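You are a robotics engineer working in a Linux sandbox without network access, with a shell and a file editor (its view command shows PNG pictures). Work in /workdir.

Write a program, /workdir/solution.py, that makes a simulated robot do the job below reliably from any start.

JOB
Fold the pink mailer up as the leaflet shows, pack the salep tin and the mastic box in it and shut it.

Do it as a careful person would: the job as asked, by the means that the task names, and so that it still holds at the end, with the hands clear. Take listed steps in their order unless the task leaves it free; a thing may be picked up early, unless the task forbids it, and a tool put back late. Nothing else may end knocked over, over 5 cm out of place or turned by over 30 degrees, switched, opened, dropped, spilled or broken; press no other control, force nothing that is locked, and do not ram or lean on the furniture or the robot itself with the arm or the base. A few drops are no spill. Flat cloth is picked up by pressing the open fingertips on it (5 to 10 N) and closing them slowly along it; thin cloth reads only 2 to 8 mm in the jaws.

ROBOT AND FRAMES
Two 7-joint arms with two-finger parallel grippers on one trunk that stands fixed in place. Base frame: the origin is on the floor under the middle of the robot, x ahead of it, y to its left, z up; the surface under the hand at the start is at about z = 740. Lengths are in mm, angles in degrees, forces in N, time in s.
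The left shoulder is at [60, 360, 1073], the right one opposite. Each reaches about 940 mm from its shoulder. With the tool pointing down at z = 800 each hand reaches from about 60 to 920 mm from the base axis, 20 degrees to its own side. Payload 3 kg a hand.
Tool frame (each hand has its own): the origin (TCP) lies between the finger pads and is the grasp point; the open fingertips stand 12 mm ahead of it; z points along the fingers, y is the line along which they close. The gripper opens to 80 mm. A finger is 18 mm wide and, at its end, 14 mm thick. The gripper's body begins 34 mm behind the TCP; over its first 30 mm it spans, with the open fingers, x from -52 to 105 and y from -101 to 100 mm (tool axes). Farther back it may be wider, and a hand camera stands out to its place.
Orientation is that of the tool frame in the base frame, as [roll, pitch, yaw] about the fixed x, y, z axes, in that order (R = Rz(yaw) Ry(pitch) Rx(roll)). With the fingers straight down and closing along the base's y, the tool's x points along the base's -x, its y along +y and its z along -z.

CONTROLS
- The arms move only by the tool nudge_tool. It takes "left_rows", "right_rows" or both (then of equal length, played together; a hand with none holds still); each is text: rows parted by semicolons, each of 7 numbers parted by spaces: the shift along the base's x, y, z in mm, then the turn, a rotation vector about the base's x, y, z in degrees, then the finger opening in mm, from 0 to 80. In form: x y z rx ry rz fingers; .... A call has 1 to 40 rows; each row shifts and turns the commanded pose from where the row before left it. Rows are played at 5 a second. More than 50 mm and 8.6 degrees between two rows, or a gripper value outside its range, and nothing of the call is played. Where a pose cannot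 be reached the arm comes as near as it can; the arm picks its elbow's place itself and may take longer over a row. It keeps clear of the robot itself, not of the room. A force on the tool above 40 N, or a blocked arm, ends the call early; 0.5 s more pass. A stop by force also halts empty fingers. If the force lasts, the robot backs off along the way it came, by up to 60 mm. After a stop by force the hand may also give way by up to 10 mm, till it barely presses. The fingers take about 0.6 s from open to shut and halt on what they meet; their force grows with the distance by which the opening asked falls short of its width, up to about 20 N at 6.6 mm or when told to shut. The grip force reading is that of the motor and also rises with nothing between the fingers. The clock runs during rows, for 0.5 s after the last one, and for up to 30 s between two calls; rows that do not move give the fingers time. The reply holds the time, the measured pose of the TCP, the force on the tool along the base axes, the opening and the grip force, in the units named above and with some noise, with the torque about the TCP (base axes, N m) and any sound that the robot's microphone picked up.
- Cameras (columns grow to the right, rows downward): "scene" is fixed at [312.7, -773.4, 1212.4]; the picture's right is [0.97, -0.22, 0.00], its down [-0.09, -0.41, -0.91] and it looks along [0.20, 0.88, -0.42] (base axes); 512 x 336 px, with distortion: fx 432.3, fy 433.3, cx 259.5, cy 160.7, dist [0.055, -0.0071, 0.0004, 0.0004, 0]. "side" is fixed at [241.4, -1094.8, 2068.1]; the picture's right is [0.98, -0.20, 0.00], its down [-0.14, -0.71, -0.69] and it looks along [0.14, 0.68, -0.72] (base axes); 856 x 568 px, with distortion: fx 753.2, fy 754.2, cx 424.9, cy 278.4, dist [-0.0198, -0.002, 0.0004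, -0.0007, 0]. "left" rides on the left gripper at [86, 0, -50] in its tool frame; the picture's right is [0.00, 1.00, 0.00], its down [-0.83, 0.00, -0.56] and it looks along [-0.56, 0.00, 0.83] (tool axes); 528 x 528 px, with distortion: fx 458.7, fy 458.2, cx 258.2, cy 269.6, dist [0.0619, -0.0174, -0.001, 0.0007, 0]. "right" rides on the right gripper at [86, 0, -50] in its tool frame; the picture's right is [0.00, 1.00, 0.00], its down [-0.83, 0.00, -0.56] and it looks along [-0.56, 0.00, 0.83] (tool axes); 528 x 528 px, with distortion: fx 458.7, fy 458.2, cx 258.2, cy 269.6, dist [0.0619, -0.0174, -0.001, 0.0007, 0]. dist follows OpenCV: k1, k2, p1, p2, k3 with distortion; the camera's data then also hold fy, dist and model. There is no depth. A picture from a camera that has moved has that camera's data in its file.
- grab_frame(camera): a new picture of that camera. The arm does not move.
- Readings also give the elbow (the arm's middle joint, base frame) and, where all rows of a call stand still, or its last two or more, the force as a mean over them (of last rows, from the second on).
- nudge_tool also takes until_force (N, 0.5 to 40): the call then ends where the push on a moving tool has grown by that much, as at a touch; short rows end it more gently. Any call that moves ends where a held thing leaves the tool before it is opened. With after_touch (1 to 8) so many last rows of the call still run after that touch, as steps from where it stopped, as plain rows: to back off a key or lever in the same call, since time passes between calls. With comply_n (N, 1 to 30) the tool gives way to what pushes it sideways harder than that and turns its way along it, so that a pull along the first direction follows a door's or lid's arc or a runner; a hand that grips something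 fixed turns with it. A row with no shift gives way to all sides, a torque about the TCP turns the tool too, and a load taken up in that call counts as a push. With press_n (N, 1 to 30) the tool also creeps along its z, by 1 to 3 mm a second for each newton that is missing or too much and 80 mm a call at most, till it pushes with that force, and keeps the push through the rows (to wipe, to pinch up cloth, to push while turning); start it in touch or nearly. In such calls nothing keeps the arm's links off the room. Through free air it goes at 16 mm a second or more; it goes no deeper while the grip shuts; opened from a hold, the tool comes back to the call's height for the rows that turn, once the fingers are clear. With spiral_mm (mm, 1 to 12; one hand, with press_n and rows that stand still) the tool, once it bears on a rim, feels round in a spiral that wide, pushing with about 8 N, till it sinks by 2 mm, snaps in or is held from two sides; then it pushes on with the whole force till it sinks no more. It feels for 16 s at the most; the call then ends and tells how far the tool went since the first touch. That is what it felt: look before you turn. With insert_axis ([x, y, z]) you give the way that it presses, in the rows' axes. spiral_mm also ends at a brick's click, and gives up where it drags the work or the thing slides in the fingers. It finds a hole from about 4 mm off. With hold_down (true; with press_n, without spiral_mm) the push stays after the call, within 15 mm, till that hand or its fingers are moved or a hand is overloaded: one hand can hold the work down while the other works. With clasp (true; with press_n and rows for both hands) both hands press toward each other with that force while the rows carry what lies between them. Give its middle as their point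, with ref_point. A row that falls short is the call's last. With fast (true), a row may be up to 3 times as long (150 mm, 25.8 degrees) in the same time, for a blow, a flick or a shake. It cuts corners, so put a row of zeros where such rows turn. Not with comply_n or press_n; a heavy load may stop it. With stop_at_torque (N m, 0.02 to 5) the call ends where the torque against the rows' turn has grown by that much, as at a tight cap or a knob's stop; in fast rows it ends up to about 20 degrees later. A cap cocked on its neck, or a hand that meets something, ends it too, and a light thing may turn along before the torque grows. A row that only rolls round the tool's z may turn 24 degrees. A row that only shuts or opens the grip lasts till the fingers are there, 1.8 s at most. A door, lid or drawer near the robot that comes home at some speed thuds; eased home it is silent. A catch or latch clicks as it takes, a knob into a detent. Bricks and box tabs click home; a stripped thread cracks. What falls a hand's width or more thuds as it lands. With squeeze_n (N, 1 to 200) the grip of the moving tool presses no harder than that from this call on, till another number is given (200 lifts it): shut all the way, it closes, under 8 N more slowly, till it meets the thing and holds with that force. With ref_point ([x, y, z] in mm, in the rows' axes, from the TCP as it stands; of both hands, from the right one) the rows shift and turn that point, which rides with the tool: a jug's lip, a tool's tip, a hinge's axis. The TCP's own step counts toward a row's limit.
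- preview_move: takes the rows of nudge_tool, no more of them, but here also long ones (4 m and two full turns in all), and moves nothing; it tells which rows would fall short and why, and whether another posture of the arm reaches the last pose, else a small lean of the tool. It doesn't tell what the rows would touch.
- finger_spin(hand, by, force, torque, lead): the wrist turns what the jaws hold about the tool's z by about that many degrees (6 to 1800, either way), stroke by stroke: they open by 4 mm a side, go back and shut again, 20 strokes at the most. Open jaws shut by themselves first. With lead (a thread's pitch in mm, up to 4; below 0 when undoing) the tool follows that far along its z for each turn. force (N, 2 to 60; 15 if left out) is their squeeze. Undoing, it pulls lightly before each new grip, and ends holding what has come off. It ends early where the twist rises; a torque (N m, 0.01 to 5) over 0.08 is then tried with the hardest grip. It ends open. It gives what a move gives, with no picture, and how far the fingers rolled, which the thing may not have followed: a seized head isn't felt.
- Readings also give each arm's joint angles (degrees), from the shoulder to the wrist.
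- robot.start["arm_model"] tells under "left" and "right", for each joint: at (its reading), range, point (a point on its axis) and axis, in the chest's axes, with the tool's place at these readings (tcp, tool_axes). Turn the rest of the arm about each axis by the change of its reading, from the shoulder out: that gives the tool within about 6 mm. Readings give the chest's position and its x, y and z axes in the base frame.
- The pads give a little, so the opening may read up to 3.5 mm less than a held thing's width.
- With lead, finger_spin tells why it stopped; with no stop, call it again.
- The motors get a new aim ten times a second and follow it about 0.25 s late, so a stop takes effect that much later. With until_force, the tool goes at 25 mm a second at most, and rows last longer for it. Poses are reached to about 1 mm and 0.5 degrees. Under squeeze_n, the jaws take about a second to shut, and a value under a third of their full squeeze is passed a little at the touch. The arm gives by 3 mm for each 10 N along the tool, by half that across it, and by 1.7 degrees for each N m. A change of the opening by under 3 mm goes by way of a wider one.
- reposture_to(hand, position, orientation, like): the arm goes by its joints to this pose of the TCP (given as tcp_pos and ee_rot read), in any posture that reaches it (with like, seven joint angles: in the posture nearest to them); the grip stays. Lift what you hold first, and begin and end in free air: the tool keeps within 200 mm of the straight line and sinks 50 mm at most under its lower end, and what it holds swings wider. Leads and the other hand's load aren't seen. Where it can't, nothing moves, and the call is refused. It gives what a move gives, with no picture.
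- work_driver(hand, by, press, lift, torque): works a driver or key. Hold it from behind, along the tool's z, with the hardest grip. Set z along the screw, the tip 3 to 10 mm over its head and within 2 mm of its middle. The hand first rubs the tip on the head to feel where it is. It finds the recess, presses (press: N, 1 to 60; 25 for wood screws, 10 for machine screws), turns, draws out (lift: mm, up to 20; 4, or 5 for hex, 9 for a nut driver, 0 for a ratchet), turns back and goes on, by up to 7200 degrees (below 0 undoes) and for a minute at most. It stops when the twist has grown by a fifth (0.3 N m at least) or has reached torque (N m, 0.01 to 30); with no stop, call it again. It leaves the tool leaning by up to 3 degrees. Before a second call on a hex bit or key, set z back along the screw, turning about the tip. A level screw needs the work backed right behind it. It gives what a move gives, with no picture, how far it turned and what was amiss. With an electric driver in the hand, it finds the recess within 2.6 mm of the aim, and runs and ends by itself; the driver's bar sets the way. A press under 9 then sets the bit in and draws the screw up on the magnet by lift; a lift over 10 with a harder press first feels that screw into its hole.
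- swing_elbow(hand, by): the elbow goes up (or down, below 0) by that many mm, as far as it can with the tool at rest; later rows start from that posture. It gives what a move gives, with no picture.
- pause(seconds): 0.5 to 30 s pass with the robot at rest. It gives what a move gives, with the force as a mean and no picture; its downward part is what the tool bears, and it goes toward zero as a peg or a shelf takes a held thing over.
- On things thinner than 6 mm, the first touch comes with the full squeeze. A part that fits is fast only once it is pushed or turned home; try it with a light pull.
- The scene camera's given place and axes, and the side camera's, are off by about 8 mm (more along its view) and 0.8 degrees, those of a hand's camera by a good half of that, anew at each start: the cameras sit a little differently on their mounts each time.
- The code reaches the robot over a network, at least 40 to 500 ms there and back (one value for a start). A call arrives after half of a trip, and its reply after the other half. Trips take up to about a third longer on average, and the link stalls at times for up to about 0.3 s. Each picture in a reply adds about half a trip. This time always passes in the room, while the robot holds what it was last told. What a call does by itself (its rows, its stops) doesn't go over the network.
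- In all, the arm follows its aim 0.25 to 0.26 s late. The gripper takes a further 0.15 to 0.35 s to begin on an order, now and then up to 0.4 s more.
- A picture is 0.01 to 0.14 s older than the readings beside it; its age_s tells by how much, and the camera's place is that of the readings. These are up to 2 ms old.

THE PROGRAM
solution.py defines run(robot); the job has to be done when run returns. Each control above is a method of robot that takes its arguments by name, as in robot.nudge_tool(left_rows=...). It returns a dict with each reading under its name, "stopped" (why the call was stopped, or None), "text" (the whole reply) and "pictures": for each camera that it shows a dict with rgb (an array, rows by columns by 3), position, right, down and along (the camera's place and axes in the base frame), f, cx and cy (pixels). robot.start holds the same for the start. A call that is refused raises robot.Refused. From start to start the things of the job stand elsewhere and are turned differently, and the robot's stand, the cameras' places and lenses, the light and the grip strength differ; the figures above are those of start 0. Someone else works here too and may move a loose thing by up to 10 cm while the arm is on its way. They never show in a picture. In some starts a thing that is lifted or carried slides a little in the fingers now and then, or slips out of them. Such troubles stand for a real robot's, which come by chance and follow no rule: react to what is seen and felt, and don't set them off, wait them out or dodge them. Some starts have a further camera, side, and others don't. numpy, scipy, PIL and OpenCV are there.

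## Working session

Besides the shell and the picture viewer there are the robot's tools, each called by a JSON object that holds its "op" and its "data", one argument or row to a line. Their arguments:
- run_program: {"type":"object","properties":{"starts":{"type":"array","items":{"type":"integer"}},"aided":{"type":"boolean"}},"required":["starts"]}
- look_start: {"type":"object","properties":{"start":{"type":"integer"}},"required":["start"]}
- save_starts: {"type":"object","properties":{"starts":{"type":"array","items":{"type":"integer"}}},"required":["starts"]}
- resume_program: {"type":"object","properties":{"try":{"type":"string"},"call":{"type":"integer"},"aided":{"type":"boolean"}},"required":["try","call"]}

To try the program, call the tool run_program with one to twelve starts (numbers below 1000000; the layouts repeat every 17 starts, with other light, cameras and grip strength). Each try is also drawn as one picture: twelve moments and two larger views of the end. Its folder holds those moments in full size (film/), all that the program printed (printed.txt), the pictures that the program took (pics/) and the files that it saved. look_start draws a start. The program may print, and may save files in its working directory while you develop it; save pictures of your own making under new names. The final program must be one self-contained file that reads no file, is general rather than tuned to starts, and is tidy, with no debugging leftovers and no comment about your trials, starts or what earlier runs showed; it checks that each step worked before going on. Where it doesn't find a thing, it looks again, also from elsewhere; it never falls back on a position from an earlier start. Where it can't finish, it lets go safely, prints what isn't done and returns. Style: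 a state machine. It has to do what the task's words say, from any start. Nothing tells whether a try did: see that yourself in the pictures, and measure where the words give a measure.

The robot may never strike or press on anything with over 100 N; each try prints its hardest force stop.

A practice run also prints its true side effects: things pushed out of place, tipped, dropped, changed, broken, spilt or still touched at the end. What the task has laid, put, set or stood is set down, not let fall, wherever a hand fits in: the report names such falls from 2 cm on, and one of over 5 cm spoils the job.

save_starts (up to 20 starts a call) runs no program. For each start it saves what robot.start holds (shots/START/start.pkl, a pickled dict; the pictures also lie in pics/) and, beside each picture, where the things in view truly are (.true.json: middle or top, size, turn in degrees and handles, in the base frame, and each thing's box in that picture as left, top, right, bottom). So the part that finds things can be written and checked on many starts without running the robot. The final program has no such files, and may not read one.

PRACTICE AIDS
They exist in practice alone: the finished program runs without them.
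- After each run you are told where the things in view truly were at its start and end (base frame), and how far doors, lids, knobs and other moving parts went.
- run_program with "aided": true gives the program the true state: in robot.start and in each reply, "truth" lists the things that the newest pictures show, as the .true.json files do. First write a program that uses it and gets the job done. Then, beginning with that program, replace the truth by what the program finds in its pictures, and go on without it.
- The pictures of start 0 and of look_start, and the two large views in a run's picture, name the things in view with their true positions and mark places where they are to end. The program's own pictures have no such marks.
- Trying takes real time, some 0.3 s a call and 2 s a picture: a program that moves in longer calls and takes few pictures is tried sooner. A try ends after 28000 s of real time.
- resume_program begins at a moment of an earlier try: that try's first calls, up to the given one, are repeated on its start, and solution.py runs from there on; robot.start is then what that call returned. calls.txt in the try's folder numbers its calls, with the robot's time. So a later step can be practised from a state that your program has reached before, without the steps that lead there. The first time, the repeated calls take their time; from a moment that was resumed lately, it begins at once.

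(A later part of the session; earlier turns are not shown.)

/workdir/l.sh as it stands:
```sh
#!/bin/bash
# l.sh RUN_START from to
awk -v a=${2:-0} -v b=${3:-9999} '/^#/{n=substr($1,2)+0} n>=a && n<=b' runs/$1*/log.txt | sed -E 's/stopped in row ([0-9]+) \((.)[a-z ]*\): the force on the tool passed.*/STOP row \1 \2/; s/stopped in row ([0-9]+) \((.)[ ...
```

```bash
cd /workdir; for s in 4 13; do echo == $s; cat runs/055_start$s/printed.txt | tail -8; grep -n "lower_lid\|shut_lid" runs/055_start$s/log.txt | head -1; W=170 ./l.sh 055_start$s | grep -E "lower_lid|shut_lid|views_from" | tail -n 75 | sed -E 's/ [lr][fb]e=[0-9]+//g; s/ [lr][oti]=[0-9]+//g' | head -42; done
```

```text
== 4
Could not shut the lid: the lid does not stay shut.
Could not shut the lid: the lid does not stay shut.
Could not shut the lid: the lid does not stay shut.
Could not shut the lid: the lid does not stay shut.
Not done: shut the lid; see that the lid stays shut.
428:#414 lower_lid:878 t=848 L[1.2 80.1 169.4] f[-0.1 0.1 0.0] g80.1 | F=86 B=84 LID=-17 T=52 rfe=90 rbe=90 lt=87 ro=90 rt=86 ri=94 lw=92 rw=86 | m 512 56 741 y-86 t0 
428 shut_lid L[1.4 -27.2 92.3] f[-0.4 0.0 2.4] g48 | F=86 B=84 LID=85 T=54 lw=92 rw=89 | m 518 55 y-90 
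429 shut_lid L[1.4 -27.5 88.8] f[-0.5 -0.5 4.3] g47 | F=86 B=84 LID=89 T=44 lw=92 rw=89 | m 518 55 y-90 
430 shut_lid L[1.6 -27.7 86.6] f[-2.4 -0.6 7.5] g47 | F=86 LID=90 T=35 lw=92 rw=89 | m 518 55 y-90 
431 shut_lid L[1.6 -27.9 84.1] f[-1.4 -1.9 11.4] g46 | F=86 LID=92 T=24 lw=92 rw=89 | m 518 55 y-90 
432 shut_lid | F=86 LID=93 T=20 lw=92 rw=89 | m 518 55 y-90 
433 shut_lid L[1.4 -28.9 104.9] f[0.3 0.5 0.4] g48 | F=86 LID=75 T=40 lw=92 rw=89 | m 518 55 y-90 
434 shut_lid L[0.9 -28.0 164.2] f[-0.3 0.4 -0.4] g48 | F=86 B=85 LID=58 T=40 lw=92 rw=88 | m 518 55 y-90 
436 views_from L[-168.6 3.9 230.4] f[0.5 -0.3 0.6] g80 | F=86 B=85 LID=58 T=40 lw=92 rw=88 | m 518 55 y-90 
437 views_from | F=86 B=85 LID=58 T=40 lw=92 rw=88 | m 518 55 y-90 left
445 views_from L[-167.1 15.3 230.2] f[-0.8 -0.3 0.0] g80.1 R[169.1 -8.1 231.5] f[0.7 0.3 -0.1] g80 | LID=58 T=40 lw=92 r
446 views_from | LID=58 T=40 lw=92 rw=88 | m 525 55 y-86 left
447 views_from | LID=58 T=40 lw=92 rw=88 | m 525 55 y-86 right
455 views_from L[-167.1 22.7 230.1] f[0.3 0.5 -0.1] g80 | F=86 B=85 LID=58 T=40 lw=92 rw=88 | m 525 55 y-86 
456 views_from | F=86 B=85 LID=58 T=40 lw=92 rw=88 | m 525 55 y-86 left
458 shut_lid L[2.3 -29.7 177.8] f[-0.8 0.5 -0.1] g48 | F=86 B=85 LID=57 T=40 lw=92 rw=89 | m 525 55 y-86 
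459 shut_lid L[2.3 -31.0 133.5] f[-0.6 -1.0 -0.1] g48 | F=86 LID=59 T=40 lw=92 rw=89 | m 525 55 y-86 
460 shut_lid L[2.5 -30.7 124.8] f[-0.4 0.1 0.7] g48 | F=86 LID=61 T=51 lw=92 rw=89 | m 525 55 y-86 
461 shut_lid L[2.0 -25.7 115.6] f[0.9 -1.5 1.2] g48 | F=86 B=85 LID=63 T=73 lw=92 rw=89 | m 525 55 y-86 
462 shut_lid L[1.1 -26.7 109.2] f[1.5 0.1 0.7] g48 | F=86 LID=72 T=57 lw=92 rw=88 | m 533 54 y-88 STOP row 6 r
467 shut_lid L[-0.3 -25.0 107.1] f[1.5 -2.9 1.8] g48 | F=86 LID=71 T=65 lw=92 rw=89 | m 534 54 y-87 
468 shut_lid L[0.2 -31.2 97.6] f[-0.1 -1.8 0.9] g48 | F=86 LID=78 T=66 lw=92 rw=89 | m 535 55 y-87 
469 shut_lid L[0.7 -37.1 86.7] f[0.7 -3.7 4.2] g48 | F=86 LID=85 T=59 lw=92 rw=89 | m 535 55 y-88 
470 shut_lid L[1.1 -30.9 91.7] f[0.3 0.7 -0.1] g48 | F=86 LID=87 T=53 lw=92 rw=89 | m 535 55 y-88 
471 shut_lid L[0.9 -31.4 88.9] f[0.4 0.4 4.2] g47 | F=86 LID=89 T=44 lw=92 rw=89 | m 535 55 y-88 
472 shut_lid L[1.1 -31.9 86.5] f[-0.2 -0.9 6.8] g47 | F=86 LID=91 T=34 lw=92 rw=89 | m 535 55 y-88 
473 shut_lid L[1.0 -31.8 83.6] f[-1.8 -1.6 11.2] g46 | F=86 LID=93 T=19 lw=92 rw=89 | m 535 55 y-88 
474 shut_lid | F=86 LID=94 T=14 lw=92 rw=89 | m 535 55 y-88 
475 shut_lid L[0.3 -32.7 104.0] f[0.2 0.5 1.3] g48 | F=86 LID=77 T=33 lw=92 rw=89 | m 535 55 y-88 
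476 shut_lid L[0.7 -31.1 163.4] f[-0.5 -0.5 -0.9] g48 | F=86 B=84 LID=59 T=34 lw=92 rw=89 | m 535 55 y-88 
478 views_from L[-170.2 6.6 229.4] f[0.2 -0.1 -0.3] g80 | F=86 B=84 LID=59 T=34 lw=92 rw=89 | m 535 55 y-88 
479 views_from | F=86 B=84 LID=59 T=34 lw=92 rw=89 | m 535 55 y-88 left
487 views_from L[-170.4 18.2 230.3] f[0.4 0.5 0.3] g80.2 R[169.4 -2.2 227.9] f[1.2 -0.1 0.6] g79 | LID=58 T=34 lw=92 rw
488 views_from | LID=58 T=34 lw=92 rw=88 | m 537 55 y-87 left
489 views_from | LID=58 T=34 lw=92 rw=88 | m 537 55 y-87 right
498 views_from L[-169.0 18.6 230.1] f[-0.2 -0.2 -0.3] g80 | F=86 B=84 LID=58 T=34 lw=92 rw=89 | m 537 55 y-87 
499 views_from | F=86 B=84 LID=58 T=34 lw=92 rw=89 | m 537 55 y-87 left
501 shut_lid L[1.0 -31.0 178.8] f[-0.7 -0.4 -0.4] g48 | F=86 B=84 LID=58 T=34 lw=92 rw=89 | m 537 56 y-87 
502 shut_lid L[1.7 -31.4 134.2] f[0.6 0.6 -0.5] g48 | F=86 LID=60 T=34 lw=92 rw=89 | m 537 56 y-87 
503 shut_lid L[0.6 -33.0 124.4] f[0.4 1.0 0.8] g48 | F=86 LID=63 T=45 lw=92 rw=89 | m 537 56 y-87 
504 shut_lid L[0.8 -27.6 114.6] f[0.1 -2.0 0.2] g48 | F=86 LID=68 T=58 lw=92 rw=89 | m 537 56 y-87 
505 shut_lid L[0.7 -21.3 106.6] f[-0.4 -4.9 2.7] g48 | F=86 B=84 LID=75 T=63 lw=92 rw=89 | m 541 55 y-89 
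506 shut_lid L[0.8 -26.4 97.5] f[0.6 -3.3 1.6] g48 | F=86 LID=81 T=59 lw=92 rw=89 | m 542 55 y-90 
== 13
Could not shut the lid: the lid does not stay shut.
Could not shut the lid: the lid does not stay shut.
Could not shut the lid: the lid does not stay shut.
Could not shut the lid: the lid does not stay shut.
Not done: shut the lid; see that the lid stays shut.
418:#406 lower_lid:878 t=870 R[0.7 76.1 170.4] f[-0.3 -0.1 0.3] g79.3 | F=86 B=84 LID=-16 T=51 lfe=90 lbe=90 lo=90 lt=84 li=96 rt=89 lw=88 rw=91 | m 511 -56 741 y-93 t0 
417 shut_lid R[-0.1 -8.1 118.2] f[-0.3 0.2 1.2] g47 | F=86 B=84 LID=68 T=57 lw=88 rw=90 | m 511 -57 y-93 
418 shut_lid R[-0.7 -22.2 98.7] f[-0.1 0.9 1.2] g47 | F=86 B=84 LID=83 T=57 lw=89 rw=90 | m 511 -57 y-93 
419 shut_lid R[-0.4 -27.6 87.4] f[1.5 -0.2 5.5] g47 | F=86 LID=91 T=34 lw=89 rw=90 | m 511 -57 y-93 
420 shut_lid R[-0.5 -22.6 93.5] f[-0.6 -0.6 2.1] g47 | F=86 B=84 LID=83 T=46 lw=89 rw=90 | m 511 -57 y-93 
421 shut_lid R[-0.4 -23.6 89.4] f[-2.2 1.9 2.2] g47 | F=86 B=84 LID=88 T=46 lw=89 rw=90 | m 511 -57 y-93 
422 shut_lid R[-0.3 -23.9 87.4] f[-1.3 1.3 6.7] g47 | F=86 B=84 LID=89 T=41 lw=89 rw=90 | m 511 -57 y-93 
423 shut_lid R[-0.3 -23.9 84.9] f[0.2 -1.2 10.3] g46 | F=86 B=84 LID=91 T=29 lw=89 rw=90 | m 511 -57 y-93 
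424 shut_lid | F=86 B=84 LID=92 T=27 lw=89 rw=90 | m 511 -57 y-93 
425 shut_lid R[0.3 -24.3 105.5] f[-0.7 1.5 -0.9] g48 | F=86 B=85 LID=73 T=43 lw=89 rw=90 | m 511 -57 y-93 
426 shut_lid R[0.8 -23.8 165.9] f[0.2 -0.6 0.5] g47 | F=86 B=85 LID=57 T=43 lw=88 rw=90 | m 511 -57 y-93 
428 views_from R[169.4 15.7 232.2] f[0.0 -0.2 -0.2] g79 | F=86 B=85 LID=57 T=43 lw=88 rw=90 | m 511 -57 y-93 
429 views_from | F=86 B=85 LID=57 T=43 lw=88 rw=90 | m 511 -57 y-93 right
437 views_from L[-170.9 0.5 230.3] f[0.8 -0.7 0.6] g79.6 R[168.8 16.3 231.5] f[0.4 0.6 0.5] g79 | LID=57 T=43 lw=88 rw=9
438 views_from | LID=57 T=43 lw=88 rw=90 | m 512 -58 y-93 left
439 views_from | LID=57 T=43 lw=88 rw=90 | m 512 -58 y-93 right
448 views_from R[169.3 18.1 231.0] f[0.3 1.0 0.4] g79 | F=86 B=85 LID=57 T=43 lw=88 rw=90 | m 512 -58 y-93 
449 views_from | F=86 B=85 LID=57 T=43 lw=88 rw=90 | m 512 -58 y-93 right
451 shut_lid R[0.2 -32.4 179.3] f[0.7 0.8 -0.1] g47 | F=86 B=85 LID=57 T=43 lw=88 rw=90 | m 512 -58 y-93 
452 shut_lid R[0.7 -31.4 134.2] f[0.2 0.4 -0.9] g47 | F=86 LID=58 T=43 lw=88 rw=90 | m 512 -58 y-93 
453 shut_lid R[0.8 -31.7 125.8] f[0.2 -0.3 -0.2] g47 | F=86 LID=60 T=52 lw=88 rw=90 | m 512 -58 y-93 
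454 shut_lid R[0.0 -26.0 117.3] f[0.1 -1.6 1.6] g47 | F=86 LID=63 T=70 lw=88 rw=90 | m 512 -58 y-93 
455 shut_lid R[0.3 -16.4 109.3] f[-0.1 -0.2 0.9] g47 | F=86 B=84 LID=76 T=57 lw=88 rw=90 | m 514 -58 y-92 
456 shut_lid R[-0.2 -23.8 98.6] f[0.1 -0.8 0.7] g47 | F=86 B=84 LID=83 T=57 lw=89 rw=90 | m 514 -58 y-92 
457 shut_lid R[-0.1 -28.8 87.7] f[-0.2 -0.1 5.0] g47 | F=86 LID=91 T=35 lw=89 rw=90 | m 514 -58 y-92 
458 shut_lid R[-0.2 -23.3 93.5] f[0.2 0.8 2.2] g47 | F=86 B=84 LID=84 T=46 lw=89 rw=90 | m 514 -58 y-92 
459 shut_lid R[-0.3 -24.0 89.1] f[-0.4 -1.5 2.7] g47 | F=86 B=84 LID=88 T=46 lw=89 rw=90 | m 514 -58 y-92 
460 shut_lid R[-0.0 -24.2 87.8] f[-1.2 -0.1 5.4] g47 | F=86 B=84 LID=89 T=42 lw=89 rw=90 | m 514 -58 y-92 
461 shut_lid R[0.1 -24.3 84.7] f[0.6 -2.3 10.5] g46 | F=86 B=84 LID=92 T=29 lw=89 rw=90 | m 514 -58 y-92 
462 shut_lid | F=86 B=84 LID=92 T=27 lw=89 rw=90 | m 514 -58 y-92 
463 shut_lid R[0.2 -24.7 105.6] f[1.0 0.0 1.0] g47 | F=86 B=84 LID=74 T=43 lw=88 rw=90 | m 514 -58 y-92 
464 shut_lid R[0.2 -25.3 165.5] f[0.8 -0.5 -0.3] g47 | F=86 B=84 LID=57 T=43 lw=88 rw=90 | m 514 -58 y-92 
466 views_from R[171.2 12.3 231.0] f[0.8 0.2 -0.2] g79 | F=86 B=84 LID=57 T=43 lw=88 rw=90 | m 514 -58 y-92 
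467 views_from | F=86 B=84 LID=57 T=43 lw=88 rw=90 | m 514 -58 y-92 right
475 views_from L[-170.1 -4.3 230.6] f[-0.2 -0.0 -1.0] g79.6 R[170.5 14.6 230.7] f[-0.5 -0.4 0.6] g79 | LID=57 T=43 lw=88
476 views_from | LID=57 T=43 lw=88 rw=90 | m 518 -58 y-93 left
477 views_from | LID=57 T=43 lw=88 rw=90 | m 518 -58 y-93 right
487 views_from R[171.1 18.5 231.9] f[0.2 0.2 0.3] g79 | F=86 B=84 LID=57 T=43 lw=89 rw=90 | m 518 -58 y-93 
488 views_from | F=86 B=84 LID=57 T=43 lw=89 rw=90 | m 518 -58 y-93 right
490 shut_lid R[2.1 -30.4 179.1] f[-1.0 0.2 0.1] g47 | F=86 B=84 LID=57 T=43 lw=89 rw=90 | m 518 -58 y-93 
491 shut_lid R[0.1 -30.6 134.3] f[-1.5 -0.5 0.1] g47 | F=86 LID=58 T=43 lw=89 rw=90 | m 518 -58 y-93 
492 shut_lid R[0.4 -30.4 126.9] f[-0.3 -0.6 0.0] g47 | F=86 LID=60 T=51 lw=89 rw=90 | m 518 -58 y-93 
493 shut_lid R[0.8 -26.0 117.7] f[0.2 -2.1 0.1] g47 | F=86 LID=64 T=67 lw=89 rw=90 | m 518 -58 y-93 
```

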